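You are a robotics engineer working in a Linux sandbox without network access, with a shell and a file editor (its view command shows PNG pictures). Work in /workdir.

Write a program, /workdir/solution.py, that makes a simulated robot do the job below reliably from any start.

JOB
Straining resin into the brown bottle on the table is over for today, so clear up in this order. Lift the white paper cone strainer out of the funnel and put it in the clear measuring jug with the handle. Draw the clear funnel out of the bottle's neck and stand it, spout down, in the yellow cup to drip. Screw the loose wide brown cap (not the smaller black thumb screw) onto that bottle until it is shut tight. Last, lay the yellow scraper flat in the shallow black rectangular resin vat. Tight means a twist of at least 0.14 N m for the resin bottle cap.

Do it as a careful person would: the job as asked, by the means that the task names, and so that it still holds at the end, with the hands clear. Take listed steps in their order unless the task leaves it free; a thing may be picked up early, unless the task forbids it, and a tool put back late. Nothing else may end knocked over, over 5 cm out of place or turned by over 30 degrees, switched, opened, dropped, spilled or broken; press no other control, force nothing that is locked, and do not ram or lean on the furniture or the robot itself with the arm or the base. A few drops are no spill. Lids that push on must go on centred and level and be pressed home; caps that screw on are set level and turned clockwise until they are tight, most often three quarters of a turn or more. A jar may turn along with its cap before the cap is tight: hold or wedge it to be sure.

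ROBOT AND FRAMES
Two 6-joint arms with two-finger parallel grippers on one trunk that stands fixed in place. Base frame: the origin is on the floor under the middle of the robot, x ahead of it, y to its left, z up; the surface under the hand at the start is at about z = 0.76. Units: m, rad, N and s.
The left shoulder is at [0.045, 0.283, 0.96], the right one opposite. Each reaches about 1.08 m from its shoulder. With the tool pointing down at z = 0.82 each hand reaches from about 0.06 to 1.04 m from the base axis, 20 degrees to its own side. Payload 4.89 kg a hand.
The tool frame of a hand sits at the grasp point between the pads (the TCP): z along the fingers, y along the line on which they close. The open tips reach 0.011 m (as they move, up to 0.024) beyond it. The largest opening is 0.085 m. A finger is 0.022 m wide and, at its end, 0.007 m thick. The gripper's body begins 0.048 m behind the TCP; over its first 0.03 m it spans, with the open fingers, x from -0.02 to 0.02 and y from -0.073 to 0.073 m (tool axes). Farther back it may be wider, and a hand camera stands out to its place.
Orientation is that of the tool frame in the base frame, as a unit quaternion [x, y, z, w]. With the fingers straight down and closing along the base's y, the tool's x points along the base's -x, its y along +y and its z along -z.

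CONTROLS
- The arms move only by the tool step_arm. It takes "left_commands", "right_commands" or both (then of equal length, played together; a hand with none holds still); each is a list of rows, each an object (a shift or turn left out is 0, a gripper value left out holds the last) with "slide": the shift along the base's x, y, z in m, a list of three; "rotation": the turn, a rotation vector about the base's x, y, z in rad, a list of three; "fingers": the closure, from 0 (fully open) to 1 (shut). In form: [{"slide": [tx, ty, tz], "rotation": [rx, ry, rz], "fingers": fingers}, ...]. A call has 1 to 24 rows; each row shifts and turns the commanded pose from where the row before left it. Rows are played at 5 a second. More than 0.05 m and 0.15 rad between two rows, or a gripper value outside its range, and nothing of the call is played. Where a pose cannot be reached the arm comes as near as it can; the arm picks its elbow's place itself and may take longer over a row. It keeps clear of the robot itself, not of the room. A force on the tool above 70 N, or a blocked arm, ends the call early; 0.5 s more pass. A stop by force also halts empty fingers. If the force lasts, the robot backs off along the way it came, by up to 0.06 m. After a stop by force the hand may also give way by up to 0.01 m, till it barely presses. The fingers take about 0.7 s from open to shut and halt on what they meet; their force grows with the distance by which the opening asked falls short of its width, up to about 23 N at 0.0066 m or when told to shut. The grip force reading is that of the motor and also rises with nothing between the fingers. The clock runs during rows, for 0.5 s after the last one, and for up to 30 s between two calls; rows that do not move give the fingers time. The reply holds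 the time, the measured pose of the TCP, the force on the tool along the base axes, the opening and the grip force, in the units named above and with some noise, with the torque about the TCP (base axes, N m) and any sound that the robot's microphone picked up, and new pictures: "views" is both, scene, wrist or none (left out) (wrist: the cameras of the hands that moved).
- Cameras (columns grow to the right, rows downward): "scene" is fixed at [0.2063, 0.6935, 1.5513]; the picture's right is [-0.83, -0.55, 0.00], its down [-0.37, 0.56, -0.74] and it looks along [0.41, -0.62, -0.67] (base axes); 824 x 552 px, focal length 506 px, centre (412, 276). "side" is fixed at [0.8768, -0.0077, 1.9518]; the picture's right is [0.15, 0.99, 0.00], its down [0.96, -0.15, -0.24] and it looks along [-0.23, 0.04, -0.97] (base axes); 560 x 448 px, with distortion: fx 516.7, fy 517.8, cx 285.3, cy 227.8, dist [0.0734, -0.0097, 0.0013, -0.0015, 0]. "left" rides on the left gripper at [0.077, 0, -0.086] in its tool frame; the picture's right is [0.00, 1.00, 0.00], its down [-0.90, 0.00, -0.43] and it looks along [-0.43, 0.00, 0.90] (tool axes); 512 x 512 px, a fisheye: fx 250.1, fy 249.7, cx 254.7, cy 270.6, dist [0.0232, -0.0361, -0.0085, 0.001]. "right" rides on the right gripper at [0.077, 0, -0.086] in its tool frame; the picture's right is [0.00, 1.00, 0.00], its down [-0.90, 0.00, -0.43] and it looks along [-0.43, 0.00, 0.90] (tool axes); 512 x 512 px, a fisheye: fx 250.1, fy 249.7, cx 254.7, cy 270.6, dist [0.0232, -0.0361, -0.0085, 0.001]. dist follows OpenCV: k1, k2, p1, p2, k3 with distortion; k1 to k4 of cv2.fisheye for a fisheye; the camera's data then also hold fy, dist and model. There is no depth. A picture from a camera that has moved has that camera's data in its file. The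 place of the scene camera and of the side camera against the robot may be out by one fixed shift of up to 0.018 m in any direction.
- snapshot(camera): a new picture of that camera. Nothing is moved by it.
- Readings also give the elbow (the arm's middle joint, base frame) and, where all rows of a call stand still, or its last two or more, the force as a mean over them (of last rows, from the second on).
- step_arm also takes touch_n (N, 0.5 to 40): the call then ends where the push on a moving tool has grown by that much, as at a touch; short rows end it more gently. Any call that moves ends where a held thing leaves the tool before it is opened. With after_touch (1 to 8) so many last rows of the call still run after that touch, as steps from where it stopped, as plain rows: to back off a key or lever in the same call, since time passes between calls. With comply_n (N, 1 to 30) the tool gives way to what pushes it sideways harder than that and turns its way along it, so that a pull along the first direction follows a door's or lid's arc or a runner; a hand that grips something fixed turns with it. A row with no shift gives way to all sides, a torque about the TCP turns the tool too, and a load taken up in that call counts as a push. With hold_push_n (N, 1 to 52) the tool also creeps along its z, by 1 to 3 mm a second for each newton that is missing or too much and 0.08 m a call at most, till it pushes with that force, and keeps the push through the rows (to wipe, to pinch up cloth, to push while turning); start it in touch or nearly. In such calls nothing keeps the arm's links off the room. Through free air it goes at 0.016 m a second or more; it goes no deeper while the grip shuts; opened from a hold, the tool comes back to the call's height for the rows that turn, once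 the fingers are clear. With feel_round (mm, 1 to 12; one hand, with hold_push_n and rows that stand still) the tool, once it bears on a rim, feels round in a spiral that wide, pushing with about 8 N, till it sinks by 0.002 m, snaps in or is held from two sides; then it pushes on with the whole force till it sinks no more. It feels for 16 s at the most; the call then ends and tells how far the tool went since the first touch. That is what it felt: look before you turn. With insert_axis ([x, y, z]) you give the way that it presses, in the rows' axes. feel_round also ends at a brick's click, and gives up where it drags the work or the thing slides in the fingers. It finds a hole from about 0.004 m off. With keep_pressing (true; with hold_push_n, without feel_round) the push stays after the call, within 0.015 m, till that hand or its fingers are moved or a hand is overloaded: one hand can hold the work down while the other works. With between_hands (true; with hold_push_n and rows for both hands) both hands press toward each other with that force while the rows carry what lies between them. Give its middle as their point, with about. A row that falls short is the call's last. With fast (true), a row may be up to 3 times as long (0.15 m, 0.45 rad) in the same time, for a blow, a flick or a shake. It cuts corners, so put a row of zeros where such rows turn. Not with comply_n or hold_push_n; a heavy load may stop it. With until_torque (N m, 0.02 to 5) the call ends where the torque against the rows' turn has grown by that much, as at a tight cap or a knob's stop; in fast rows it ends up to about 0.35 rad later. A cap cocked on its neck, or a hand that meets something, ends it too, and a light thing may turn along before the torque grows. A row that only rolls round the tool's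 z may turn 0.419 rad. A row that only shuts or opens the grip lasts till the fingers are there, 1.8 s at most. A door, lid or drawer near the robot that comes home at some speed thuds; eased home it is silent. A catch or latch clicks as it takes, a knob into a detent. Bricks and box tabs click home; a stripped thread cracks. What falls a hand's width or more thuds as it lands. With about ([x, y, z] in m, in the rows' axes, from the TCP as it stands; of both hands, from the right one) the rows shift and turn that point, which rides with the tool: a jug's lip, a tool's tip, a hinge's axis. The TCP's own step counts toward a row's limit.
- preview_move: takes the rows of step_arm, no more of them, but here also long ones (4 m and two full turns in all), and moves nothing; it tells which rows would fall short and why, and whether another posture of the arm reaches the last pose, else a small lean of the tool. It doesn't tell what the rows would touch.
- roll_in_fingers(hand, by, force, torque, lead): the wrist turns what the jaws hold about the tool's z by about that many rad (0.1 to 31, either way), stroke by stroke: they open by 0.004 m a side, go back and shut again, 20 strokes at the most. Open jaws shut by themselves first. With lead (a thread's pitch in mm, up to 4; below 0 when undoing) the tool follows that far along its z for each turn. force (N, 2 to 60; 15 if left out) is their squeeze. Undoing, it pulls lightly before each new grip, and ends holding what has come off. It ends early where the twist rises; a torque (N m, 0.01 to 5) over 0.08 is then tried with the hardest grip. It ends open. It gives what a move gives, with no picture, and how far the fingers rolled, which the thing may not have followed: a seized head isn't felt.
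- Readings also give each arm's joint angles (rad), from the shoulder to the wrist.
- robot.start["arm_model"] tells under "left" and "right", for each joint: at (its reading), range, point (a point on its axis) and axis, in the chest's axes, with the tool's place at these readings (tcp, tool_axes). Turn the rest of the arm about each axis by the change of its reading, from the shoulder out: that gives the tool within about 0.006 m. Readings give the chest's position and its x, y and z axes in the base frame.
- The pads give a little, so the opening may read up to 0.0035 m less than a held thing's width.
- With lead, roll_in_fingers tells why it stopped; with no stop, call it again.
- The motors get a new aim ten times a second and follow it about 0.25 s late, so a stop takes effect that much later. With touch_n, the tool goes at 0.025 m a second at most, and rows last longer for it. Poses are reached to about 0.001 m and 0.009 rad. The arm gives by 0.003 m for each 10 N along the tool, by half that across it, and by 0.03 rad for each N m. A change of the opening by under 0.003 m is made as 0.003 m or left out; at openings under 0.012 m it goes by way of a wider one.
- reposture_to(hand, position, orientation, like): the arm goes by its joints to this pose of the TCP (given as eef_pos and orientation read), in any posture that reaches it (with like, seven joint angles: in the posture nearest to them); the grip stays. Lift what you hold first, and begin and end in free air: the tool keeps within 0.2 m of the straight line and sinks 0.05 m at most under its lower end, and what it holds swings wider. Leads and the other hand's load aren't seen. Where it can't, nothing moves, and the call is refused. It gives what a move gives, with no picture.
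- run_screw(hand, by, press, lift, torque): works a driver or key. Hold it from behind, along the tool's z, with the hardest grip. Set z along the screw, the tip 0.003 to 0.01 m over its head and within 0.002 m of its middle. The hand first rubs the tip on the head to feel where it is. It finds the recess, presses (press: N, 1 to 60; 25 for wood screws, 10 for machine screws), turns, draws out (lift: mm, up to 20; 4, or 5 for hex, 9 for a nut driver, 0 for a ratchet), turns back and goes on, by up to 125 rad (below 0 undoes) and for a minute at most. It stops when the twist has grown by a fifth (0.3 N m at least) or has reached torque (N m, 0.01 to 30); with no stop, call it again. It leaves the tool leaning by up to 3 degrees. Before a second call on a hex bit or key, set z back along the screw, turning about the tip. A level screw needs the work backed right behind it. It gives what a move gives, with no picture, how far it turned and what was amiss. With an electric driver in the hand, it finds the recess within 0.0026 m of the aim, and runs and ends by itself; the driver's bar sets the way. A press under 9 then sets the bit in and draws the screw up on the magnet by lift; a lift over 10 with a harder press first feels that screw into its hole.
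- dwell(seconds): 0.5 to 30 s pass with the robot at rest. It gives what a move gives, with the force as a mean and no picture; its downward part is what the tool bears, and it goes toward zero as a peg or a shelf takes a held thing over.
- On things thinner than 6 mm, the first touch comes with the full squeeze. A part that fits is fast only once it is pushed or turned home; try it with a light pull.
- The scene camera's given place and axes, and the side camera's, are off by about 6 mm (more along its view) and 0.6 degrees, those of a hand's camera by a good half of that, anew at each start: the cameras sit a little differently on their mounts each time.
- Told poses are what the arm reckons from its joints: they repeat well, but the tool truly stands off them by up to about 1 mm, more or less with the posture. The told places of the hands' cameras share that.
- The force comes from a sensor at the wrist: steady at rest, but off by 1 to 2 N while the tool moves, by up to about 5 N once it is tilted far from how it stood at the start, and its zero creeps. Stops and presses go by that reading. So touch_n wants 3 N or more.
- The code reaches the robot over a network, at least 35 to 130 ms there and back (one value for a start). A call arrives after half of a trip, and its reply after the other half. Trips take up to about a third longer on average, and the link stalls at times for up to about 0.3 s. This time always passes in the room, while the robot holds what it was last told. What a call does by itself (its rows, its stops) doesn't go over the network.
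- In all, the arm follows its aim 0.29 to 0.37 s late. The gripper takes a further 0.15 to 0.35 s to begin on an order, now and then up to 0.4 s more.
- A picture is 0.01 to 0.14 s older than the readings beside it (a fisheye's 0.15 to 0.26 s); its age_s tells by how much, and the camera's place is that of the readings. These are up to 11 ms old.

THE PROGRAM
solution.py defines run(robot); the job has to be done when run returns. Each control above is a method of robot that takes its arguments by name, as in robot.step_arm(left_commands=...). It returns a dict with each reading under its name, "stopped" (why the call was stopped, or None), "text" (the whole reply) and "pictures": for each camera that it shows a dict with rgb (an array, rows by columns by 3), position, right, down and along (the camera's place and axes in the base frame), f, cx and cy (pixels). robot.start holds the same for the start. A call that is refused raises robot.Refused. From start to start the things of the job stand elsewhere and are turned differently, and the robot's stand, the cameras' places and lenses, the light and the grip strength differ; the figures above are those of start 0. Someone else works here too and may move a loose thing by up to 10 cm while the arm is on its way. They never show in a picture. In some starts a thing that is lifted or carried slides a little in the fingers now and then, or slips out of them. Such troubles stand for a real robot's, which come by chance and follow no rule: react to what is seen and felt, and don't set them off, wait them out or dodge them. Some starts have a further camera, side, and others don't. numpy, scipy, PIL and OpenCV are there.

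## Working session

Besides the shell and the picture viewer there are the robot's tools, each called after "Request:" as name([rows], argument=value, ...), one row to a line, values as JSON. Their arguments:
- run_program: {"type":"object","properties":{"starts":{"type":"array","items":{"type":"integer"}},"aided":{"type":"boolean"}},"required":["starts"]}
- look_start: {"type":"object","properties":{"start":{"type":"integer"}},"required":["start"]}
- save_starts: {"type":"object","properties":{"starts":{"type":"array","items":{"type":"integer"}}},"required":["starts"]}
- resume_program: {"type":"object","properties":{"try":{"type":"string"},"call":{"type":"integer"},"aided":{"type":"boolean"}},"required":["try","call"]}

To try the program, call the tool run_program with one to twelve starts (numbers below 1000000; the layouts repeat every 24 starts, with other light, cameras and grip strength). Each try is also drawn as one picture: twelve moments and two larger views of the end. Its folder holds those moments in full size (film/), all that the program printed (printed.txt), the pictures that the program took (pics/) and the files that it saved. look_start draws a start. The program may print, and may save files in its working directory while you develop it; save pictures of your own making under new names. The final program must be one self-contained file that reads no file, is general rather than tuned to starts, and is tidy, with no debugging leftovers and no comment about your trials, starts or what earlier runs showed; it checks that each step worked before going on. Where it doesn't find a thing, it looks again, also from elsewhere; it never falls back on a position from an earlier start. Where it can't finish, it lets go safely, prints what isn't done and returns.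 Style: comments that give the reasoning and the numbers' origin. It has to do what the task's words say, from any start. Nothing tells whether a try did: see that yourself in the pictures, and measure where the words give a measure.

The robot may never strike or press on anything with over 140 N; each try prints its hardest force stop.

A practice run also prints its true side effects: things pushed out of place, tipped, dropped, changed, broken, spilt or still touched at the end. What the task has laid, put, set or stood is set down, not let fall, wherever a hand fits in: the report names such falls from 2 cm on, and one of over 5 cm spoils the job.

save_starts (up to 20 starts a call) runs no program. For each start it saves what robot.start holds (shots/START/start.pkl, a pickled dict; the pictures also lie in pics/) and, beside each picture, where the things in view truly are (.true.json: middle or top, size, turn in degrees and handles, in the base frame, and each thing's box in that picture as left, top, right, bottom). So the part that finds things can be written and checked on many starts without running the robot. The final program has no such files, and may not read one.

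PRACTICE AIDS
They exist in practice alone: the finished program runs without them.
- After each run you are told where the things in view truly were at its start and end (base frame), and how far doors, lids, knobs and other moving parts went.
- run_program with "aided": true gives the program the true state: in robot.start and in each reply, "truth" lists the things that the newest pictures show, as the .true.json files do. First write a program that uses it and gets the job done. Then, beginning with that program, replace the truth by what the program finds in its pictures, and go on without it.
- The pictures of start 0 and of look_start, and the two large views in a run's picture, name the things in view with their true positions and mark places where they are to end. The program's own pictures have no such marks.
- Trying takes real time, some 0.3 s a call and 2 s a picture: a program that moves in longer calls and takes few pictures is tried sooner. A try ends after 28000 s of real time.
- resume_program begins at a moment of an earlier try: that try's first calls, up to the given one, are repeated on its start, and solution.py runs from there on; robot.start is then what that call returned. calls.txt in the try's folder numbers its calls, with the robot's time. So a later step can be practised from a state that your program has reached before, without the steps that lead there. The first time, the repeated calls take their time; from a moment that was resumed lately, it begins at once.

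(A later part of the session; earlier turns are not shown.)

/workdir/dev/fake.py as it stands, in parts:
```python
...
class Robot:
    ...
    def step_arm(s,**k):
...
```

```bash
cd /workdir; sed -n 1120,1500p solution.py
```

```text
STRAINER_IN_FUNNEL, STRAINER_IN_JUG = 0.917, 0.828
FUNNEL_IN_BOTTLE, FUNNEL_IN_CUP = 0.891, 0.792
CAP_ON_NECK = 0.915
VAT_FLOOR = 0.764


def tool_frame(place, pointing, closing):
    """The tool frame with the fingers along pointing, closing as nearly as can be along closing."""
    closing = unit(closing - pointing * (closing @ pointing))
    return frame(place, np.stack([np.cross(closing, pointing), closing, pointing], 1))


def strainer_grips():
    """The paper's wall pinched at the rim, fingers along the cone, away from the ears."""
    grips = []
    for angle in np.radians([40, 57, 73, 90, 107, 123, 140]):
        for side in (0, np.pi):
            rim = strainer_rim(angle + side)
            normal = np.cross(rim, strainer_rim(angle + side + 0.01) - rim)
            grips += [(tool_frame(rim - 0.004 * unit(rim), -unit(rim), way * normal), 0.0) for way in (-1, 1)]
    return grips


def from_above(place, yaw, lean, opening, floor):
    """A grip with the tips' lower corners at the height floor, leaned about the line on which the fingers close."""
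    pointing = np.sin(lean) * heading(yaw) - np.cos(lean) * UP
    height = floor + tip_reach(opening) * np.cos(lean) + 0.011 * abs(np.sin(lean))
    point = np.array([*place, height]) - 0.015 * np.sin(lean) * heading(yaw)
    return tool_frame(point, pointing, heading(yaw + np.pi / 2))


def funnel_grips():
    """The funnel's wall, which leans 29.5 degrees, pinched with the tips 0.018 down from the rim; its hanging tab
    lies under one of the strainer's ears, along x, so grips there cost more. Overturned, it is taken by its spout."""
    grips = []
    for out in heading(AROUND[::3]):
        pointing = -np.sin(0.515) * out - np.cos(0.515) * UP
        point = 0.042 * out + 0.086 * UP - 0.006 * pointing
        grips += [(tool_frame(point, pointing, way * out), 3.0 * (abs(out[0]) > 0.7)) for way in (-1, 1)]
    return grips + [(OVERTURNED["funnel"] @ from_above((0, 0), yaw, lean, 0.012, 0.0635), 4 * abs(lean))
                    for yaw in AROUND[::3] for lean in (0, 0.2, -0.2, 0.4, -0.4)]


def cap_grips():
    """Across the cap from either end, with the tips 0.007 short of the other. They are leaned to reach farther, and
    steeply for a cap on its side; best the way that lowers the camera, which then sees the neck under the cap."""
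    return [(end @ from_above((0, 0), yaw, lean, 0.043, max(0.007 - 0.01 * abs(lean), 0.0015)),
             max(4 * lean, -16 * lean))
            for end in (np.eye(4), OVERTURNED["cap"]) for yaw in AROUND[::3]
            for lean in (-0.35, -0.12, 0, 0.12, 0.25, 0.35, 0.45, 0.75, 1.05)]


def scraper_grips():
    """Across the handle near the scraper's middle of weight, with the tips 0.002 above the table."""
    return [(from_above((along, 0), yaw, lean, 0.023, 0.002), 2 * abs(lean) + 10 * abs(along - 0.015))
            for along in (0.003, 0.015, 0.03) for yaw in (0, np.pi) for lean in np.arange(-4, 5) * 0.12]


class Handling:
    """How a thing is taken and put.

    grips: tool frames in the thing's frame, each with a cost. opening: of the fingers on the way in.
    width: the readings that a good grip gives. release: the opening that lets go.
    into: what it is put in, where it rests at the height rest; the hand aims for rest + short.
    play: how well it must be lined up. dip: how steeply the other hand best looks down at that.
    proud: how far any part of it may stand too high and it still rests properly.
    """

    def __init__(self, grips, opening, width, release, into, rest, short, play, dip, proud):
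        self.grips, self.grip_costs = map(np.array, zip(*grips))
        self.opening, self.width, self.release = opening, width, release
        self.into, self.rest, self.short = into, rest, short
        self.play, self.dip, self.proud = play, dip, proud


# The two cones are let go just short of home, where they would wedge; the cap and the scraper go on till they touch.
HANDLING = {
    "strainer": Handling(strainer_grips(), opening=0.03, width=(0.0008, 0.007), release=0.02,
                         into="jug", rest=STRAINER_IN_JUG, short=0.006, play=0.006, dip=0.45, proud=0.025),
    "funnel": Handling(funnel_grips(), opening=0.028, width=(0.0008, 0.016), release=0.016,
                       into="cup", rest=FUNNEL_IN_CUP, short=0.006, play=0.004, dip=0.45, proud=0.018),
    "cap": Handling(cap_grips(), opening=0.066, width=(0.038, 0.047), release=0.06,
                    into="bottle", rest=CAP_ON_NECK, short=-0.002, play=0.0008, dip=0.15, proud=0.007),
    "scraper": Handling(scraper_grips(), opening=0.05, width=(0.016, 0.026), release=0.038,
                        into="vat", rest=VAT_FLOOR, short=-0.001, play=0.0015, dip=0.6, proud=0.012),
}
BOTTLE_WIDTH = 0.069, 0.079                          # readings on its 0.075; the pads give a little
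HOLDING_OUT = (0.62, 0.14, 1.12, 0.0, -0.9, -1.2)    # the left hand's pose for passing a thing to the right
HOVER = 0.07        # drawn back so far along the fingers, a hand has the grip's place in the middle of its picture


# ---------------------------------------------------------------------------------------------
# Taking and putting
# ---------------------------------------------------------------------------------------------

class Hands(Cell):
    """Taking, carrying and putting down, each checked by eye or by feel."""

    def __init__(self, robot):
        super().__init__(robot)
        self.misses = []        # (name, grip) of grips that have failed

    def holder(self, name):
        """The hand that holds a thing, or None."""
        return next((hand for hand, load in self.load.items() if load and load[0] == name), None)

    def holds(self, hand):
        """Whether the fingers stand as far apart as their load is thick."""
        name = self.load[hand][0]
        narrowest, widest = BOTTLE_WIDTH if name == "bottle" else HANDLING[name].width
        return narrowest < self.opening(hand) < widest

    def clear_of(self, others, bottom):
        """How far to lift a thing whose lowest point is at the height bottom, to be well clear of the others."""
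        tops = [self.things[other][2, 3] + BULK[other][-1][3] for other in others]
        return max(max(tops, default=TABLE) + 0.02 - bottom, 0.04)

    def way_out(self, name):
        """How far to lift a thing straight out of whatever it is in or on."""
        points = carry(self.things[name], bulk_points(name))
        bottom = points[:, 2].min()
        plumb_line = np.linspace(points.mean(0), [*points.mean(0)[:2], bottom - 0.015], 5)
        under = [other for other, pose in self.things.items()
                 if other in SHAPES and other != name and bulk_distance(other, pose, plumb_line).min() < 0]
        return self.clear_of(under, bottom) if under or bottom < TABLE + 0.02 else 0.0

    def places(self, name):
        """The poses in which a thing may be put down."""
        how = HANDLING[name]
        container = self.things[how.into]
        yaws = azimuth(container[:3, 0]) + (np.array([0, np.pi]) if name == "scraper" else AROUND[::3])
        return np.array([standing(*container[:2, 3], yaw, how.rest + how.short) for yaw in yaws])

    def placing_costs(self, hand, name, hold):
        """The hand's poses for putting a thing down at each of its places, and their costs with the way in and out."""
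        how = HANDLING[name]
        poses = poses_of(hand, self.places(name) @ np.linalg.inv(hold))
        way_in = np.r_[poses, shifted(poses, self.clear_of([how.into], how.rest) * UP)]
        costs = np.r_[self.cost(hand, way_in, how.release, (name, hold), (how.into, "table"), parked=True),
                      self.cost(hand, backed(poses, HOVER), how.release, (), absent=(name,), parked=True)]
        return poses, costs.reshape(3, -1).sum(0)

    def plan_pick(self, name, hands=SIDE):
        """The hand and the grip that leave most room, both at the thing and where it is to go."""
        how, pile, picks, best = HANDLING[name], self.pile(name), [], (np.inf, None, None)
        resting, lift = self.holder(name) is None, self.way_out(name)
        grip_costs = how.grip_costs + sum(2.0 * (abs(how.grips - grip)[:, :3, 3].max(1) < 0.025)
                                          * (abs(how.grips[:, :3, 1] @ grip[:3, 1]) > 0.85)
                                          for missed, grip in self.misses if missed == name)
        for hand in hands:
            poses = poses_of(hand, self.things[name] @ how.grips)
            keys = np.r_[poses, backed(poses, HOVER), shifted(poses, lift * UP)]
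            costs = self.cost(hand, keys, how.opening, (), (*pile, "table"), parked=resting).reshape(3, -1).sum(0)
            costs += grip_costs + 0.1 * abs(poses[:, 3] - Posture(hand, tools_of(poses)).plane)
            picks += zip(costs, [hand] * len(costs), how.grips, poses[:, 3])
        for cost, hand, grip, yaw in sorted(picks, key=lambda pick: pick[0]):
            if cost >= min(best[0], BLOCKED):
                break
            goals, later = self.placing_costs(hand, name, np.linalg.inv(grip))
            # A hand that can't put the thing in its place may still pass it on, as a last resort.
            cost += min((later + 0.1 * abs(goals[:, 3] - yaw)).min(), BLOCKED / 2 if resting else np.inf)
            if cost < best[0]:
                best = cost, hand, grip
        if best[0] >= BLOCKED:
            raise Trouble(f"no hand can get at the {name}")
        return best[1:]

    def close_on(self, hand, name, grip, opening):
        """Shut the fingers on a thing, and check that it is between them."""
        self.set_fingers(hand, 0)
        self.load[hand] = name, np.linalg.inv(self.tool(hand)) @ self.things[name]
        if not self.holds(hand):
            self.misses.append((name, grip))
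            self.let_go(hand, opening)
            raise Trouble(f"the fingers missed the {name}")

    def advance(self, hand, name, grip, now, then):
        """Go along the fingers from one distance before a grip to another, and stop if they meet anything."""
        pose = poses_of(hand, self.things[name] @ grip)[0]
        self.slide(hand, [backed(pose, now - 0.005), backed(pose, then)], 0.01, touch=3.5)
        if norm(self.pose(hand)[:3] - backed(pose, then)[:3]) > 0.004:
            self.misses.append((name, grip))
            self.draw_back(hand, HOVER - then)
            raise Trouble(f"the fingers met something on the way to the {name}")

    def grip(self, hand, name, grip, opening):
        """Take hold of a thing, with a fresh look before each stage of the way in. False if it lies otherwise."""
        planned = self.things[name] @ grip
        self.park(OTHER[hand])
        self.go(hand, backed(poses_of(hand, planned)[0], HOVER), opening)
        for now, then in ((HOVER, HOVER / 2), (HOVER / 2, 0), (0, 0)):
            self.spot(name, self.look(hand))
            seen = self.things[name] @ grip
            if abs(seen - planned)[:3, 3].max() > 0.012 or abs(seen - planned)[:3, :3].max() > 0.2:
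                self.draw_back(hand, HOVER - now)
                return False
            if now:
                self.advance(hand, name, grip, now, then)
        self.close_on(hand, name, grip, opening)
        return True

    def take(self, name):
        """Grip a thing with the hand that suits best, and return that hand."""
        for _ in range(4):
            hand, grip = self.plan_pick(name)
            if self.grip(hand, name, grip, HANDLING[name].opening):
                return hand
        raise Trouble(f"the {name} does not stay in place")

    def hand_over(self, giver):
        """Hold the load out for the other hand to take from the far end, which turns it over. Returns that hand."""
        name, taker = self.load[giver][0], OTHER[giver]
        opening = HANDLING[name].opening
        self.park(taker)
        self.go(giver, mirrored(giver, HOLDING_OUT))
        self.check_load(giver, self.look(*SIDE))
        grip = self.plan_pick(name, [taker])[1]
        self.go(taker, backed(poses_of(taker, self.things[name] @ grip)[0], HOVER), opening)
        self.advance(taker, name, grip, HOVER, 0)
        self.close_on(taker, name, grip, opening)
        self.let_go(giver, opening)
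        return taker

    def lift(self, hand, height, step=0.012):
        self.slide(hand, [shifted(self.pose(hand), height * UP)], step)

    def lift_clear(self, hand):
        height = self.way_out(self.load[hand][0])
        if height:
            self.lift(hand, height)

    def draw_back(self, hand, distance=HOVER):
        if distance:
            self.slide(hand, [backed(self.pose(hand), distance)], 0.015)

    def let_go(self, hand, opening):
        self.load[hand] = None
        self.set_fingers(hand, opening)
        self.draw_back(hand)

    def set_down(self, hand):
        """Lower the load onto a free spot between the containers, which is surely table, and let go as it touches."""
        name, hold = self.load[hand]
        corners = np.array([self.things[how.into][:3, 3] for how in HANDLING.values()])
        spots = self.random.dirichlet(np.ones(len(corners)), 400) @ corners
        poses = np.tile(self.pose(hand), (len(spots), 1))
        poses[1::2, 3:] = 0         # a hand that lies level can't get low enough, so it may also point straight down
        points = np.array([carry(tool @ hold, bulk_points(name)) for tool in tools_of(poses)])
        poses = shifted(poses, spots - np.c_[points.mean(1)[:, :2], points[..., 2].min(1)])
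        costs = self.cost(hand, poses, touching=("table",), parked=True) + 5 * norm(spots - corners.mean(0))
        costs[1::2] += 10
        goal = poses[np.argmin(costs + self.cost(hand, shifted(poses, 0.04 * UP), parked=True))]
        self.park(OTHER[hand])
        self.go(hand, shifted(goal, 0.04 * UP))
        self.slide(hand, [shifted(goal, -0.02 * UP)], 0.005, touch=3)
        self.let_go(hand, HANDLING[name].opening)

    def watch(self, hand, target, dip, busy):
        """Have a hand look at a place from the side: clear of the other arm at the poses busy, and across the
        line on which that arm's camera looks. Where there is no room for that, it looks on from where it is."""
        way, distance, steeper = (np.ravel(a) for a in np.meshgrid(np.radians(np.arange(-135, 136, 15)),
                                                                  (0.22, 0.29, 0.38, 0.5, 0.7), (0, 0.2, 0.4)))
        slope = dip + steeper
        poses = np.c_[np.zeros((len(way), 3)), way, np.maximum(np.pi / 2 - slope - CAMERA_LEAN - 0.15, 0), 0 * way]
        sight = np.cos(slope)[:, None] * heading(way) - np.sin(slope)[:, None] * UP
        poses[:, :3] = target - distance[:, None] * sight - tools_of(poses)[:, :3, :3] @ CAMERA
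        line = np.linspace(target - 0.07 * sight, target - distance[:, None] * sight, 12, axis=1)
        others = self.body(OTHER[hand], np.array(busy)).all.reshape(1, -1, 4)
        hidden = gap(np.dstack([line, np.zeros(line.shape[:2])]), others) < 0.015
        for name, pose in self.things.items():
            if norm(pose[:2, 3] - target[:2]) > 0.025:
                hidden |= bulk_distance(name, pose, line).min(1) < 0.015
        costs = self.cost(hand, poses, OPEN, parked=True)
        costs += crowding(gap(self.body(hand, poses, OPEN).all, others) - 0.02)
        costs += 5 * hidden + 3 * distance + 2 * steeper
        costs += 2 * np.cos(way - azimuth(target - carry(tool_of(busy[0]), CAMERA))) ** 4
        for k in np.argsort(costs)[:3]:
            if costs[k] < BLOCKED:
                with contextlib.suppress(NoWay):
                    return self.go(hand, poses[k], OPEN)

    def line_up(self, name, into, views):
        """A level shift that betters how a held thing and its container were seen to lie to each other.

        Only what lies across each line of sight is used: there a thing's two flanks give its middle,
        and the camera's own errors are the same for both things.
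        """
        lines, offsets = list(0.15 * np.eye(3)), [0.0] * 3      # a weak pull towards no shift
        freedom = np.array([0.005, 0.005, 0.002, 1e-5, 1e-5, 1e-5])
        for view in views:
            shifts = []
            for thing in (name, into):
                old = self.things[thing]
                pose, support = fit(SHAPES[thing], old, self.unblocked(thing, [view], old), freedom, 0.006)
                shifts += [(pose - old)[:3, 3]] * (support > 0.3)
            if len(shifts) == 2:
                lines.append(unit(np.cross(self.things[into][:3, 3] - view.eye, UP)))
                offsets.append(lines[-1] @ (shifts[1] - shifts[0]))
        return np.linalg.lstsq(lines, offsets, rcond=None)[0]

    def aim(self, hand, choice):
        """The pose for putting the load down at one of its places, from new pictures of both."""
        name = self.load[hand][0]
        into, views = HANDLING[name].into, self.look(*SIDE)
        if not self.holds(hand):
            self.slipped(hand)
        self.check_load(hand, views)
        self.spot(into, views)
        pose = poses_of(hand, self.places(name)[choice] @ np.linalg.inv(self.load[hand][1]))[0]
        return shifted(pose, self.line_up(name, into, views))

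    def bring(self, hand, height):
        """Carry the load to a height above its place and line it up. Returns which place, and the pose for it."""
        name, goal = self.load[hand][0], None
        how = HANDLING[name]
        for _ in range(8):
            if goal is None:
                poses, costs = self.placing_costs(hand, name, self.load[hand][1])
                choice = np.argmin(costs + 0.1 * abs(poses[:, 3] - self.pose(hand)[3]))
                if costs[choice] >= BLOCKED:
                    raise Trouble(f"the {name} can't be brought to the {how.into}")
                goal = poses[choice]
                if norm(shifted(goal, height * UP) - self.pose(hand)) > 0.03:
                    self.park(OTHER[hand])
                    self.go(hand, shifted(goal, height * UP))
                self.watch(OTHER[hand], self.things[how.into][:3, 3] + BULK[how.into][-1][3] * UP, how.dip,
                           [self.pose(hand), goal, backed(goal, HOVER)])
            goal = self.aim(hand, choice)
            off = goal - self.pose(hand)
            if norm(off[:2]) > 0.02 or norm(off[3:]) > 0.25:
                goal = None
                continue
            self.slide(hand, [shifted(goal, height * UP)], 0.01)
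            if norm(off[:2]) < how.play:
                break
        if goal is None:
            raise Trouble(f"the {how.into} does not stay in place")
        return choice, goal

    def put(self, hand):
        """Let the load down into its place in two stages, looking after each, and let go only once it is there."""
        name = self.load[hand][0]
        how = HANDLING[name]
        height = self.clear_of([how.into], how.rest)
        for attempt in range(6):
            choice, goal = self.bring(hand, height)
            aside = np.r_[self.random.normal(size=2) * 0.0005 * attempt, 0]         # not the same miss again
            for stage in (height / 2 + 0.005, 0):
                touched = self.slide(hand, [shifted(goal, aside + stage * UP)], 0.005, touch=3)
                goal = self.aim(hand, choice)
                off = self.pose(hand) - goal
                if off[2] > stage + 0.008 or norm(off[:2]) > 0.012:         # on the rim it stays 0.013 or more too high
                    break
            else:
                if touched and how.short > 0:
                    self.lift(hand, 0.004)
                self.unsettled.discard(name)
                self.let_go(hand, how.release)
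                self.things[name] = standing(*self.things[how.into][:2, 3], azimuth(self.things[name][:3, 0]), how.rest)
                return
            self.lift(hand, max(height - off[2], 0.005))
        raise Trouble(f"the {name} does not go into the {how.into}")

    def in_place(self, name):
        """Whether a thing was last seen resting properly in its container."""
        how, pose, points = HANDLING[name], self.things[name], SHAPES[name].points
        return (name not in self.unsettled and norm(pose[:2, 3] - self.things[how.into][:2, 3]) < 0.025
                and (carry(pose, points) - points)[:, 2].max() < how.rest + how.proud)


# ---------------------------------------------------------------------------------------------
# The job
# ---------------------------------------------------------------------------------------------

# Poses of the left hand for looking over the table, mirrored for the right: high and near the robot, where
# nothing stands, and turned all ways, which is what calibrates the cameras.
TOUR = np.array([(0.55, 0.30, 1.13, -1.3, 0.15, 0), (0.60, 0.46, 1.15, -0.25, 0.55, 0), (0.58, 0.20, 1.28, 0, 1.1, 0),
                 (0.60, 0.17, 1.15, 0, 0.5, 0), (0.56, 0.20, 1.13, 1.3, 0.15, 0)])

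USUAL_GREY = 82     # the median of a well exposed first picture; the things' colours are given for that exposure
ATTEMPTS = 6        # at each step
```

```bash
cd /workdir; sed -n 855,1122p solution.py; grep -n -i "scraper" solution.py | head -40
```

```text
SURE = 0.25         # the score from which a thing counts as found; things score 0.4 to 0.8 in the clear
STILL = 0.35        # the support from which it is still in its place; its edges give 0.45 or more, bare table 0.2


def closure(opening):
    """The gripper value for an opening; the scale runs over 0.087, a little more than the fingers' travel."""
    return float(np.clip(1 - opening / 0.087, 0, 1)) if opening < OPEN else 0.0


def mirrored(hand, left_pose):
    """A pose of the left hand, or its mirror image for the right."""
    return np.asarray(left_pose) * [1, SIDE[hand], 1, SIDE[hand], 1, SIDE[hand]]


def parking(hand):
    """Out of the other arm's way and clear of all things, with the camera on the middle of the table."""
    return mirrored(hand, [0.44, 0.44, 1.15, -0.7, 0.35, 0.0])


class Cell:
    """The robot, and what it knows of the room."""

    def __init__(self, robot):
        self.robot, self.reading = robot, robot.start
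        self.mount = {hand: np.zeros(6) for hand in SIDE}   # how each camera sits off its told place
        self.gain = {hand: 1.0 for hand in SIDE}            # what evens out its exposure
        self.load = {hand: None for hand in SIDE}           # (name, its pose in the tool frame)
        self.things = {}                                    # name: its pose, as last seen or carried to
        self.lost = set()                                   # names of the things that are not where they were
        self.unsettled = set()                              # names of those that have fallen, and must be put anew
        self.clutter = None
        self.random = np.random.default_rng(0)

    # --- readings

    def call(self, control, **arguments):
        """Use one of the robot's controls, and keep track of what the hands carry."""
        try:
            self.reading = getattr(self.robot, control)(**arguments)
        except self.robot.Refused as refusal:
            raise Trouble(f"{control} was refused: {refusal}") from refusal
        for hand, load in self.load.items():
            if load:
                self.things[load[0]] = self.tool(hand) @ load[1]
            if load and f"({hand} hand): the held thing left" in str(self.reading["stopped"]):
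                self.slipped(hand)
        return self.reading

    def slipped(self, hand):
        """A load has left the fingers. Till it is found, it is taken to lie under them."""
        name, self.load[hand] = self.load[hand][0], None
        self.things[name] = standing(*self.things[name][:2, 3])
        self.lost.add(name)
        self.unsettled.add(name)
        raise Trouble(f"the {name} has slipped out of the fingers")

    def tool(self, hand):
        axes = Rotation.from_quat(self.reading[f"{hand}_orientation"]).as_matrix()
        return frame(self.reading[f"{hand}_eef_pos"], axes)

    def pose(self, hand):
        return poses_of(hand, self.tool(hand))[0]

    def opening(self, hand):
        return float(np.clip(self.reading[f"{hand}_width"], 0, OPEN))

    def body(self, hand, poses=None, opening=None, load=None):
        """The arm at some poses; as it is now, in whatever is left out."""
        poses = self.pose(hand) if poses is None else poses
        opening = self.opening(hand) if opening is None else opening
        load = self.load[hand] if load is None else load
        return Body(hand, poses, opening, carry(load[1], bulk_points(load[0])) if load else np.zeros((0, 3)))

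    # --- planning

    def cost(self, hand, poses, opening=None, load=None, touching=(), absent=(), parked=False):
        """How hemmed in the arm is at each pose; BLOCKED or more if it can't be there.

        Fingers and load may meet what touching names; things in absent don't count. With parked, the
        other arm is taken to be parked by then.
        """
        load = self.load[hand] if load is None else load
        body = self.body(hand, poses, opening, load)
        behind = np.hstack([body.links, body.gripper])
        gaps = [body.slack, gap(body.gripper, body.forearm), body.gripper[..., 0].min(1) - 0.2]   # 0.2: the trunk
        for name, pose in self.things.items():
            if name not in absent and not (load and name == load[0]):
                spheres = behind if name in touching else body.all
                gaps.append((bulk_distance(name, pose, spheres[..., :3]) - spheres[..., 3]).min(1))
        spheres = behind if "table" in touching else body.all
        gaps.append((spheres[..., 2] - spheres[..., 3]).min(1) - TABLE)
        if self.clutter:
            # The clutter is known too large, so reaching up to 0.02 into it is costly but not ruled out.
            clear = (self.clutter.distance(body.all[..., :3]) - body.all[..., 3]).min(1)
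            gaps.append(np.maximum(clear, (clear + 0.02) / 3))
        other = Body(OTHER[hand], parking(OTHER[hand]), OPEN) if parked else self.body(OTHER[hand], load=())
        gaps.append(gap(body.all, other.all) - 0.01)
        return crowding(np.array(gaps)).sum(0)

    def route(self, hand, goal, **conditions):
        """Corners of a roomy way to the goal: the best of some plain ways, then bettered by random changes."""
        start = self.pose(hand)

        def best_of(ways):
            paths = [spaced([start, *way, goal], 0.02, 0.12) for way in ways]
            costs = self.cost(hand, np.concatenate(paths), **conditions)
            costs = np.split(costs, np.cumsum([len(path) for path in paths])[:-1])
            best = int(np.argmin([cost.sum() + 0.04 * len(cost) for cost in costs]))
            return ways[best], costs[best]

        ways = [[]]
        for height in (0.86, 0.94, 1.02, 1.1, 1.18):
            for pull in (0.0, 0.1, 0.2):        # towards the robot, to come out from under the lamp
                ends = [shifted(end, np.array([-np.clip(end[0] - 0.6, 0, pull), 0, max(height - end[2], 0)]))
                        for end in (start, goal)]
                ways += [ends, ends[:1], ends[1:]]
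        way, cost = best_of(ways)
        for spread in (0.08, 0.08, 0.05, 0.05, 0.03, 0.03):
            if cost.max() < max(cost[0], cost[-1]) + 0.1 < BLOCKED:
                break
            corners = np.array(way if len(way) > 1 else spaced([start, *way, goal], 0.01, 0.05))
            corners = corners if len(way) > 1 else corners[[len(corners) // 3, 2 * len(corners) // 3]]
            scale = spread * np.array([1, 1, 1, 3, 0, 0] if self.load[hand] else [1, 1, 1, 3, 2, 2])
            way, cost = best_of([way] + [list(corners + self.random.normal(size=corners.shape) * scale)
                                         for _ in range(30)])
        blocked = cost >= BLOCKED
        if blocked[-1] or blocked[np.argmin(blocked):].any():       # a way out of a tight spot is allowed
            raise NoWay(f"the {hand} arm has no clear way")
        return [*way, goal]

    # --- moving

    def rows(self, hand, poses):
        """Rows for step_arm that lead through the poses."""
        tools = np.r_[[self.tool(hand)], tools_of(poses)]
        turns = Rotation.from_matrix(tools[1:, :3, :3] @ np.swapaxes(tools[:-1, :3, :3], 1, 2)).as_rotvec()
        return [{"slide": slide.tolist(), "rotation": rotation.tolist()}
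                for slide, rotation in zip(np.diff(tools[:, :3, 3], axis=0), turns)]

    def slide(self, hand, corners, step=0.035, opening=None, touch=None):
        """Go straight through the corners. With touch (N), stop at a touch and tell whether there was one."""
        poses = []
        for a, b in zip([self.pose(hand), *corners], corners):
            poses += [a] * bool(poses) + list(spaced([a, b], step, 3.5 * step)[1:])     # a pause keeps a corner sharp
        options = {"touch_n": touch} if touch else {}
        for first in range(0, len(poses), 24):
            rows = self.rows(hand, poses[first:first + 24])
            if opening is not None:
                rows[0]["fingers"] = closure(opening)
            stopped = self.call("step_arm", **{f"{hand}_commands": rows}, **options)["stopped"]
            if stopped and touch and "as was asked" in stopped:
                return True
            if stopped:
                raise Trouble(f"the {hand} arm was stopped: {stopped}")
        if norm(self.pose(hand)[:3] - corners[-1][:3]) > 0.008:
            raise Trouble(f"the {hand} arm fell short")
        return False

    def go(self, hand, goal, opening=None, **conditions):
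        """Go to a pose round whatever is in the way, more gently with a load."""
        widest = None if opening is None else max(opening, self.opening(hand))
        corners = self.route(hand, goal, opening=widest, **conditions)
        self.slide(hand, corners, 0.025 if self.load[hand] else 0.038, opening)

    def set_fingers(self, hand, opening):
        self.call("step_arm", **{f"{hand}_commands": [{"fingers": closure(opening)}]})

    def park(self, hand):
        if norm(self.pose(hand) - parking(hand)) > 0.03:
            self.go(hand, parking(hand), None if self.load[hand] else OPEN)

    def park_both(self):
        """One arm may stand in the other's way, so the first gets a second turn."""
        with contextlib.suppress(NoWay):
            self.park("left")
        self.park("right")
        self.park("left")

    # --- looking

    def views_in_reading(self, hands):
        """The last call's pictures, each with the other arm as it stood then."""
        views = []
        for hand in hands:
            picture = self.reading["pictures"][hand]
            view = View(picture, self.tool(hand), self.opening(hand), self.mount[hand], self.gain[hand])
            view.hand, view.other_arm = hand, self.body(OTHER[hand], load=()).all[0]
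            views.append(view)
        return views

    def look(self, *hands):
        """New pictures. A row at rest comes first, since a picture is up to 0.26 s older than its readings."""
        self.call("step_arm", views="wrist", **{f"{hand}_commands": [{}] for hand in hands})
        return self.views_in_reading(hands)

    def unblocked(self, name, views, place=None):
        """The views less what stands before or in a thing at a place, or before the table if no place is given."""
        opaque = {"strainer", "funnel", "bottle", "cup", "cap", *["scraper"] * (place is not None)} - {name} - self.lost
        others = {other: pose for other, pose in self.things.items() if other in opaque}
        inside = [other for other, pose in others.items()
                  if place is not None and norm((pose - place)[:2, 3]) < 0.03 and pose[2, 3] > place[2, 3]]
        bodies = {other: carry(pose, bulk_points(other)) for other, pose in others.items()}
        # The scraper's thin blade doesn't show against the vat's floor.
        sunk = [carry(place, BLADE)] if name == "scraper" and place is not None and self.in_vat(place) else []
        result = []
        for view in views:
            limit = np.inf if place is None else norm(carry(place, SHAPES[name].points).mean(0) - view.eye)
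            before = [body for other, body in bodies.items()
                      if other in inside or norm(body.mean(0) - view.eye) < limit]
            result.append(view.without(before + sunk, view.other_arm[norm(view.other_arm[:, :3] - view.eye) < limit]))
        return result

    def in_vat(self, pose):
        return "vat" in self.things and bulk_distance("vat", self.things["vat"], pose[:3, 3]) < -0.003

    def pile(self, name):
        """The things that stand in or on one another with this one, itself among them, from the bottom up."""
        away = {load[0] for load in self.load.values() if load} | self.lost
        near = [other for other, pose in self.things.items() if other in SHAPES and other not in away
                and norm(pose[:2, 3] - self.things[name][:2, 3]) < 0.025]
        return sorted({name, *near}, key=lambda other: self.things[other][2, 3])

    def note(self, name, pose):
        """Keep a thing's new pose. If it has been moved, so has the rest of its pile."""
        shift = (pose - self.things[name])[:3, 3] * [1, 1, 0]
        for other in self.pile(name) if norm(shift) > 0.015 else []:
            self.things[other] = frame(shift) @ self.things[other]
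        self.things[name] = pose

    def spot(self, name, views, far=0.115):
        """Find a thing again where it was, or as far from there as someone may have moved it (0.1, and a margin)."""
        shape, old = SHAPES[name], self.things[name]
        views = self.unblocked(name, views, old)
        pose, support = fit(shape, old, views, freedom_of(old))
        other, score = find(name, views, old[2, 3], old[:2, 3], far) if tilt_of(old) < 0.5 else (None, 0)
        if score > SURE:
            yaw = azimuth(old[:3, 0]) - azimuth(other[:3, 0])      # of the yaws that look alike, take the nearest
            other = other @ standing(0, 0, np.round(yaw / shape.period) * shape.period if shape.period else yaw, 0)
            other, other_support = fit(shape, other, views, freedom_of(old))
            if other_support > 1.15 * support:
                pose, support = other, other_support
        if support < STILL:
            self.lost.add(name)
            raise Trouble(f"the {name} is not where it was")
        self.note(name, right_way_up(pose, views) if name == "cap" and name in self.unsettled else pose)

    def check_load(self, hand, views):
        """See how the load sits in the fingers now; between the flat pads it may have slid or pivoted."""
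        name, tool = self.load[hand][0], self.tool(hand)
        views = self.unblocked(name, views, self.things[name])
        slides = np.r_[[np.zeros(3)], 0.008 * heading(AROUND[::10]), 0.016 * heading(AROUND[::5])]
        pivots = [(0, 0, 0, 0, angle, 0) for angle in (-0.17, 0.17)]
        changes = np.array([(x, 0, z, 0, 0, 0) for x, z, _ in slides] + pivots)
        poses, supports = zip(*(fit(SHAPES[name], moved(self.things[name], change, tool), views, IN_GRIP, 0.008, tool)
                                for change in changes))
        doubt = 0.04 * changes.any(1) + 3 * norm(changes[:, :3])        # in doubt, it has not moved
        self.things[name] = poses[np.argmax(supports - doubt)]
        self.load[hand] = name, np.linalg.inv(tool) @ self.things[name]


# ---------------------------------------------------------------------------------------------
# How each thing is handled
# ---------------------------------------------------------------------------------------------

# Heights of the things' lowest points where they rest; they follow from the shapes and the table's height.
STRAINER_IN_FUNNEL, STRAINER_IN_JUG = 0.917, 0.828
FUNNEL_IN_BOTTLE, FUNNEL_IN_CUP = 0.891, 0.792
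CAP_ON_NECK = 0.915
3:Strainer into the jug, funnel into the cup, cap onto the bottle, scraper into the vat.
353:BLADE = block((-0.074, -0.03), (-0.024, 0.024), (0.0, 0.002), 2)        # of the scraper
356:def scraper_shape():
387:    "scraper": scraper_shape(),
657:    "scraper": [(0.011, 0.011, 0.0, 0.01, 0.06, 0.008)],
1052:        opaque = {"strainer", "funnel", "bottle", "cup", "cap", *["scraper"] * (place is not None)} - {name} - self.lost
1057:        # The scraper's thin blade doesn't show against the vat's floor.
1058:        sunk = [carry(place, BLADE)] if name == "scraper" and place is not None and self.in_vat(place) else []
1172:def scraper_grips():
1173:    """Across the handle near the scraper's middle of weight, with the tips 0.002 above the table."""
1195:# The two cones are let go just short of home, where they would wedge; the cap and the scraper go on till they touch.
1203:    "scraper": Handling(scraper_grips(), opening=0.05, width=(0.016, 0.026), release=0.038,
1250:        yaws = azimuth(container[:3, 0]) + (np.array([0, np.pi]) if name == "scraper" else AROUND[::3])
1505:         "funnel": {"bottle": FUNNEL_IN_BOTTLE, "cup": FUNNEL_IN_CUP}, "scraper": {"vat": VAT_FLOOR}}
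1541:        for name in ("strainer", "cup", "jug", "vat", "scraper", "cap"):        # tall things first: they hide others
1623:    # --- strainer, funnel, scraper, and the cap as far as the neck
1770:             ("lay the scraper in the vat", lambda: job.move("scraper")),
```

```bash
cd /workdir; sed -n 345,392p solution.py; cat > solution.py <<'E'
import numpy as np
def show(tag,r):
    print(tag,'t',r['time'],'pos',np.round(r['right_eef_pos'],4),'q',np.round(r['right_orientation'],3),'w',r['right_width'],'ff',r['right_finger_force'],'F',r['right_force'],'stop',r['stopped'])
    for x in r.get('truth') or []:
        if 'scraper' in x['name']: print('   ',x)
def run(robot):
    show('start',robot.start)
    show('close',robot.step_arm(right_commands=[{'fingers':1}]))
    show('lift',robot.step_arm(right_commands=[{'slide':[0,0,0.01]}]*4,views='wrist'))
    show('after',robot.step_arm(right_commands=[{}],views='wrist'))
E
```

```text
        parts = [part for wall in self.walls for part in wall.edges(eye)]
        return np.concatenate([part[0] for part in parts]), np.concatenate([part[1] for part in parts])

    def likeness(self, colour):
        """How like the thing's colour some colours are, from 0 to 1."""
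        return np.exp(-0.5 * (((colour - self.colour) / self.spread) ** 2).sum(-1))


BLADE = block((-0.074, -0.03), (-0.024, 0.024), (0.0, 0.002), 2)        # of the scraper


def scraper_shape():
    """A thin blade 0.042 wide that runs into a handle 0.023 wide and 0.01 high; x points to the handle's end."""
    half = [(0.0705, 0.003, 0.008), (0.0675, 0.0085, 0.008), (0.060, 0.0113, 0.008), (0.003, 0.0113, 0.008),
            (-0.022, 0.0085, 0.004), (-0.040, 0.0185, 0.002), (-0.0705, 0.021, 0.001)]
    top = polygon(half + [(x, -y, z) for x, y, z in half[::-1]], 0.004)
    return Shape([Wall(top * [1, 1, 0.2], top, "near", "far", False)], top * [1, 1, 0] + 0.005 * UP,
                 (5.3, 0.05, 0.45), (0.6, 0.14, 0.25), 2 * np.pi)


# Sizes and colours were measured from close pictures of the things.
WHITE = (5.5, 0.0, 0.0), (0.45, 0.12, 0.14)
BOTTLE_WALLS = [Wall(circle(0.0375, 0.003), circle(0.0375, 0.123), "near", None),         # body
                Wall(circle(0.0187, 0.145), circle(0.0185, 0.166), None, None),           # neck
                Wall(circle(0.016, 0.15), circle(0.016, 0.168), None, "all", False)]      # mouth
CAP_WALLS = [Wall(circle(0.0215, 0.0), circle(0.0212, 0.0215), "near", "all")]
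SHAPES = {
    "strainer": Shape([Wall(0.55 * strainer_rim(AROUND), strainer_rim(AROUND), None, "all")],
                      circle(0.072, 0.108), *WHITE, np.pi),
    "funnel": Shape([Wall(circle(0.016, 0.039), circle(0.042, 0.083), None, None),
                     Wall(circle(0.0453, 0.082), circle(0.0453, 0.0855), "near", "far", False)],
                    circle(0.0445, 0.0855), *WHITE),
    "bottle": Shape(BOTTLE_WALLS, circle(0.0375, 0.123), (4.2, 0.22, 0.1), (0.6, 0.14, 0.12),
                    levels=(1.12,)),        # the shoulder, above the white label
    "jug": Shape([Wall(circle(0.0485, 0.002), circle(0.0595, 0.145), "all", "all")], circle(0.0595, 0.145),
                 (4.9, 0.21, 0.13), (0.5, 0.16, 0.13), levels=(1.0, 0.55, 0.1)),
    "cup": Shape([Wall(circle(0.027, 0.0), circle(0.0365, 0.1), "near", "all")], circle(0.0365, 0.1),
                 (5.0, 0.19, 0.93), (0.8, 0.18, 0.4), levels=(1.0, 0.55, 0.1)),
    "cap": Shape(CAP_WALLS, circle(0.0212, 0.0215), (4.35, 0.25, 0.15), (0.5, 0.12, 0.11)),
    "vat": Shape([Wall(rectangle(0.082, 0.054, 0.0), rectangle(0.082, 0.054, 0.026), "near", "far", False),
                  Wall(rectangle(0.076, 0.048, 0.004), rectangle(0.076, 0.048, 0.026), "far", "near", False)],
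                 rectangle(0.074, 0.045, 0.012), (5.15, 0.0, -0.04), (0.7, 0.14, 0.18), np.pi),
    "scraper": scraper_shape(),
}

# How things may lie after a fall, where they show no level mark. On its side a cone rests on its tip and its rim,
# so it leans by a right angle less half its own; overturned, the funnel may also have one side up on a low thing.
OVERTURNED = {"funnel": frame(0.0855 * UP, turn([np.pi, 0, 0])), "cap": frame(0.0215 * UP, turn([np.pi, 0, 0]))}
```

Request:
resume_program(try="039_start2044", call=130, aided=true)

```text
start 2044: the program ran to its end; ended at 371 s after 3 calls; force stops 0; side effects: none; picture: runs/040_start2044/film.png
truly, at the start (base frame, m): paint strainer middle [0.728, 0.108, 0.98], turned -89.0 degrees; measuring jug middle [0.627, 0.401, 0.832], turned -82.0 degrees; funnel middle [0.728, 0.104, 0.934], turned -89.0 degrees; plastic beaker top [0.534, -0.043, 0.764], turned -36.0 degrees; grey resin bottle middle [0.728, 0.108, 0.844], turned -130.0 degrees; plastic scraper middle [0.855, -0.093, 0.765], turned -103.0 degrees; vat top [0.727, -0.281, 0.764], turned -1.0 degrees; plastic cup middle [0.534, -0.043, 0.81], turned -36.0 degrees
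truly, at the end (base frame, m): paint strainer middle [0.627, 0.415, 0.889], turned -90.0 degrees; measuring jug middle [0.627, 0.401, 0.832], turned -82.0 degrees; funnel middle [0.533, -0.047, 0.835], turned -99.0 degrees; plastic beaker top [0.534, -0.043, 0.764], turned -36.0 degrees; grey resin bottle middle [0.727, 0.108, 0.844], turned -129.0 degrees; plastic scraper middle [0.854, -0.093, 0.765], turned -103.0 degrees; vat top [0.727, -0.281, 0.764], turned -1.0 degrees; notebook middle [0.815, -0.096, 0.642], turned 0.0 degrees; plate thumb screw middle [0.991, 0.039, 0.768], turned -90.0 degrees; resin vat middle [0.727, -0.281, 0.773], turned -1.0 degrees; middle table drawer middle [0.7, -0.187, 0.658], slid to 0.0 (shut 0.0, open 0.33); resin bottle cap middle [0.727, 0.108, 0.921], turned -171.0 degrees; plastic cup middle [0.534, -0.043, 0.81], turned -36.0 degrees; spray trigger middle [0.921, -0.416, 0.924], turned to -0.0 degrees (shut 0.0, open 26.0); alcohol spray bottle middle [0.945, -0.429, 0.865], turned -30.0 degrees; wash tub lid middle [0.815, -0.462, 0.852], turned -90.0 degrees
truly, parts that move: spray trigger turns from 0 (shut) to 26 (open) degrees: -0 at the start, -0 to -0 on the way, -0 at the end; left table drawer slides from 0 (shut) to 330 (open) mm: 0 at the start, 0 to 0 on the way, 0 at the end; middle table drawer slides from 0 (shut) to 330 (open) mm: 0 at the start, 0 to 0 on the way, 0 at the end; easel back leg turns from 0 (shut) to 34 (open) degrees: -0 at the start, -0 to -0 on the way, -0 at the end; printer print button slides from 0 (shut) to 2 (open) mm: -0 at the start, -0 to -0 on the way, -0 at the end; printer clean button slides from 0 (shut) to 2 (open) mm: -0 at the start, -0 to -0 on the way, -0 at the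 end; printer home button slides from 0 (shut) to 2 (open) mm: -0 at the start, -0 to -0 on the way, -0 at the end; printer power switch slides from 0 (shut) to 9 (open) mm: -0 at the start, -0 to -0 on the way, -0 at the end
start t 366.1 pos [ 0.851  -0.1056  0.7857] q [-0.624  0.782  0.     0.001] w 0.0491 ff 0.0 F [0.1, 0.4, 0.3] stop None
    {'name': 'plastic scraper', 'centre': [0.855, -0.093, 0.765], 'size': [0.142, 0.042, 0.01], 'yaw': -103.0, 'tilt': 0, 'foot_top_z': [0.76, 0.77]}
close t 368.3 pos [ 0.851  -0.1055  0.7857] q [-0.624  0.782  0.     0.001] w 0.0224 ff 24.4 F [-0.1, 0.6, 0.1] stop None
    {'name': 'plastic scraper', 'centre': [0.854, -0.093, 0.765], 'size': [0.142, 0.042, 0.01], 'yaw': -104.0, 'tilt': 0, 'foot_top_z': [0.76, 0.77]}
lift t 369.7 pos [ 0.8506 -0.1058  0.8248] q [-0.624  0.782  0.     0.001] w 0.0 ff 20.0 F [0.1, 0.3, -0.2] stop stopped in row 4 (right hand): the held thing left the tool; the commanded pose is now the measured one
    {'name': 'plastic scraper', 'centre': [0.854, -0.093, 0.765], 'size': [0.142, 0.042, 0.01], 'yaw': -103.0, 'tilt': 0, 'foot_top_z': [0.76, 0.77]}
after t 370.6 pos [ 0.8506 -0.1058  0.825 ] q [-0.624  0.782  0.     0.001] w 0.0 ff 20.4 F [0.3, 0.3, -0.5] stop None
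    {'name': 'plastic scraper', 'centre': [0.854, -0.093, 0.765], 'size': [0.142, 0.042, 0.01], 'yaw': -103.0, 'tilt': 0, 'foot_top_z': [0.76, 0.77]}
```

```bash
cd /workdir; ls -la /tmp/final_v2.py; cmp /tmp/final_v2.py runs/039_start2044/solution.py && echo "backup = version that was tried"; cp /tmp/final_v2.py out/final_v2.py
cat > solution.py <<'E'
import numpy as np
def show(tag,r):
    s=[x for x in r.get('truth') or [] if 'scraper' in x['name']]
    print(tag,'z',round(r['right_eef_pos'][2],4),'w',r['right_width'],'ff',r['right_finger_force'],'Fz',r['right_force'][2],'LEFT' if 'left the' in str(r['stopped']) else str(r['stopped'])[:30],s and (s[0]['centre'],s[0]['tilt']))
    return r
def run(robot):
    r=robot.start; home=np.array(r['right_eef_pos'])
    def to(p,**k):
        nonlocal r
        d=(p-np.array(r['right_eef_pos']))/5
        r=robot.step_arm(right_commands=[{'slide':d.tolist()}]*5,**k); return r
    for dz in (0.0,0.0,0.0,-0.0015,0.0,0.002,0.004,0.0):
        print('--- dz',dz)
        to(home+[0,0,dz])
        r=show('close',robot.step_arm(right_commands=[{'fingers':1}]))
        r=show('lift',robot.step_arm(right_commands=[{'slide':[0,0,0.01]}]*4,views='wrist'))
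        if r['right_width']>0.01: to(home+[0,0,dz])
        r=robot.step_arm(right_commands=[{'fingers':0.425}])
E
```

```text
-rw-r--r-- 1 agent agent 95686 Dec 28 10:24 /tmp/final_v2.py
backup = version that was tried
```

Request:
resume_program(try="039_start2044", call=130, aided=true)

```text
start 2044: the program ran to its end; ended at 431 s after 39 calls; force stops 0; side effects: none; picture: runs/041_start2044/film.png
truly, at the start (base frame, m): paint strainer middle [0.728, 0.108, 0.98], turned -89.0 degrees; measuring jug middle [0.627, 0.401, 0.832], turned -82.0 degrees; funnel middle [0.728, 0.104, 0.934], turned -89.0 degrees; plastic beaker top [0.534, -0.043, 0.764], turned -36.0 degrees; grey resin bottle middle [0.728, 0.108, 0.844], turned -130.0 degrees; plastic scraper middle [0.855, -0.093, 0.765], turned -103.0 degrees; vat top [0.727, -0.281, 0.764], turned -1.0 degrees; plastic cup middle [0.534, -0.043, 0.81], turned -36.0 degrees
truly, at the end (base frame, m): paint strainer middle [0.627, 0.415, 0.889], turned -90.0 degrees; measuring jug middle [0.627, 0.401, 0.832], turned -82.0 degrees; funnel middle [0.533, -0.047, 0.835], turned -99.0 degrees; plastic beaker top [0.534, -0.043, 0.764], turned -36.0 degrees; grey resin bottle middle [0.727, 0.108, 0.844], turned -129.0 degrees; plastic scraper middle [0.855, -0.091, 0.765], turned -104.0 degrees; vat top [0.727, -0.281, 0.764], turned -1.0 degrees; notebook middle [0.815, -0.096, 0.642], turned 0.0 degrees; plate thumb screw middle [0.991, 0.039, 0.768], turned -90.0 degrees; middle table drawer middle [0.7, -0.187, 0.658], slid to 0.0 (shut 0.0, open 0.33); resin vat middle [0.727, -0.281, 0.773], turned -1.0 degrees; resin bottle cap middle [0.727, 0.108, 0.921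], turned -171.0 degrees; plastic cup middle [0.534, -0.043, 0.81], turned -36.0 degrees; spray trigger middle [0.921, -0.416, 0.924], turned to -0.0 degrees (shut 0.0, open 26.0); alcohol spray bottle middle [0.945, -0.429, 0.865], turned -30.0 degrees; printer power switch middle [1.075, 0.171, 0.783], slid to -0.0 (shut 0.0, open 0.009)
truly, parts that move: middle table drawer slides from 0 (shut) to 330 (open) mm: 0 at the start, 0 to 0 on the way, 0 at the end; spray trigger turns from 0 (shut) to 26 (open) degrees: -0 at the start, -0 to -0 on the way, -0 at the end; printer power switch slides from 0 (shut) to 9 (open) mm: -0 at the start, -0 to -0 on the way, -0 at the end
--- dz 0.0
close z 0.7857 w 0.0224 ff 25.2 Fz 0.1 None ([0.854, -0.093, 0.765], 0)
lift z 0.8258 w 0.0224 ff 25.1 Fz -1.0 None ([0.854, -0.093, 0.805], 0)
--- dz 0.0
close z 0.7857 w 0.0224 ff 25.0 Fz 0.0 None ([0.854, -0.092, 0.765], 0)
lift z 0.8257 w 0.0224 ff 24.7 Fz -0.7 None ([0.854, -0.092, 0.805], 0)
--- dz 0.0
close z 0.7859 w 0.0224 ff 24.8 Fz -0.2 None ([0.855, -0.092, 0.765], 0)
lift z 0.8259 w 0.0 ff 20.0 Fz -0.8 LEFT ([0.847, -0.094, 0.765], 0)
--- dz -0.0015
close z 0.7847 w 0.0224 ff 24.8 Fz 0.5 None ([0.854, -0.095, 0.765], 0)
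lift z 0.8243 w 0.0224 ff 24.5 Fz -1.0 None ([0.854, -0.095, 0.805], 0)
--- dz 0.0
close z 0.7856 w 0.0224 ff 24.8 Fz 0.1 None ([0.854, -0.094, 0.765], 0)
lift z 0.8261 w 0.0224 ff 25.2 Fz -0.6 None ([0.854, -0.094, 0.805], 0)
--- dz 0.002
close z 0.7872 w 0.0224 ff 24.9 Fz -0.1 None ([0.854, -0.093, 0.765], 0)
lift z 0.8273 w 0.0224 ff 24.6 Fz -0.2 None ([0.854, -0.093, 0.805], 0)
--- dz 0.004
close z 0.7896 w 0.0224 ff 24.6 Fz -0.1 None ([0.854, -0.092, 0.765], 0)
lift z 0.8297 w 0.0224 ff 24.8 Fz -0.3 None ([0.854, -0.092, 0.805], 0)
--- dz 0.0
close z 0.7859 w 0.0228 ff 24.6 Fz 0.4 None ([0.854, -0.091, 0.765], 0)
lift z 0.826 w 0.0228 ff 24.7 Fz -0.2 None ([0.854, -0.091, 0.805], 0)
```

```bash
cd /workdir; cp /tmp/final_v2.py solution.py; grep -h "grip (\(left\|right\) scraper" runs/0[23]*/log.txt | grep -o "w 0\.[0-9]*" | sort | uniq -c | tr '\n' ';'; echo; for f in $(grep -l "scraper has slipped" runs/*/log.txt); do echo "$f: $(grep -c 'move (scraper) RAISED.*slipped' $f)"; done
```

```text
      2 w 0.0220;      1 w 0.0221;      1 w 0.0222;      5 w 0.0223;     16 w 0.0224;      5 w 0.0225;      1 w 0.0226;      4 w 0.0228;      1 w 0.0229;      2 w 0.0487;      1 w 0.0491;      1 w 0.0492;
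runs/021_start12/log.txt: 1
runs/021_start7/log.txt: 1
runs/022_start22/log.txt: 2
runs/027_start18/log.txt: 1
runs/031_start23/log.txt: 1
runs/031_start45/log.txt: 1
runs/034_start58/log.txt: 1
```

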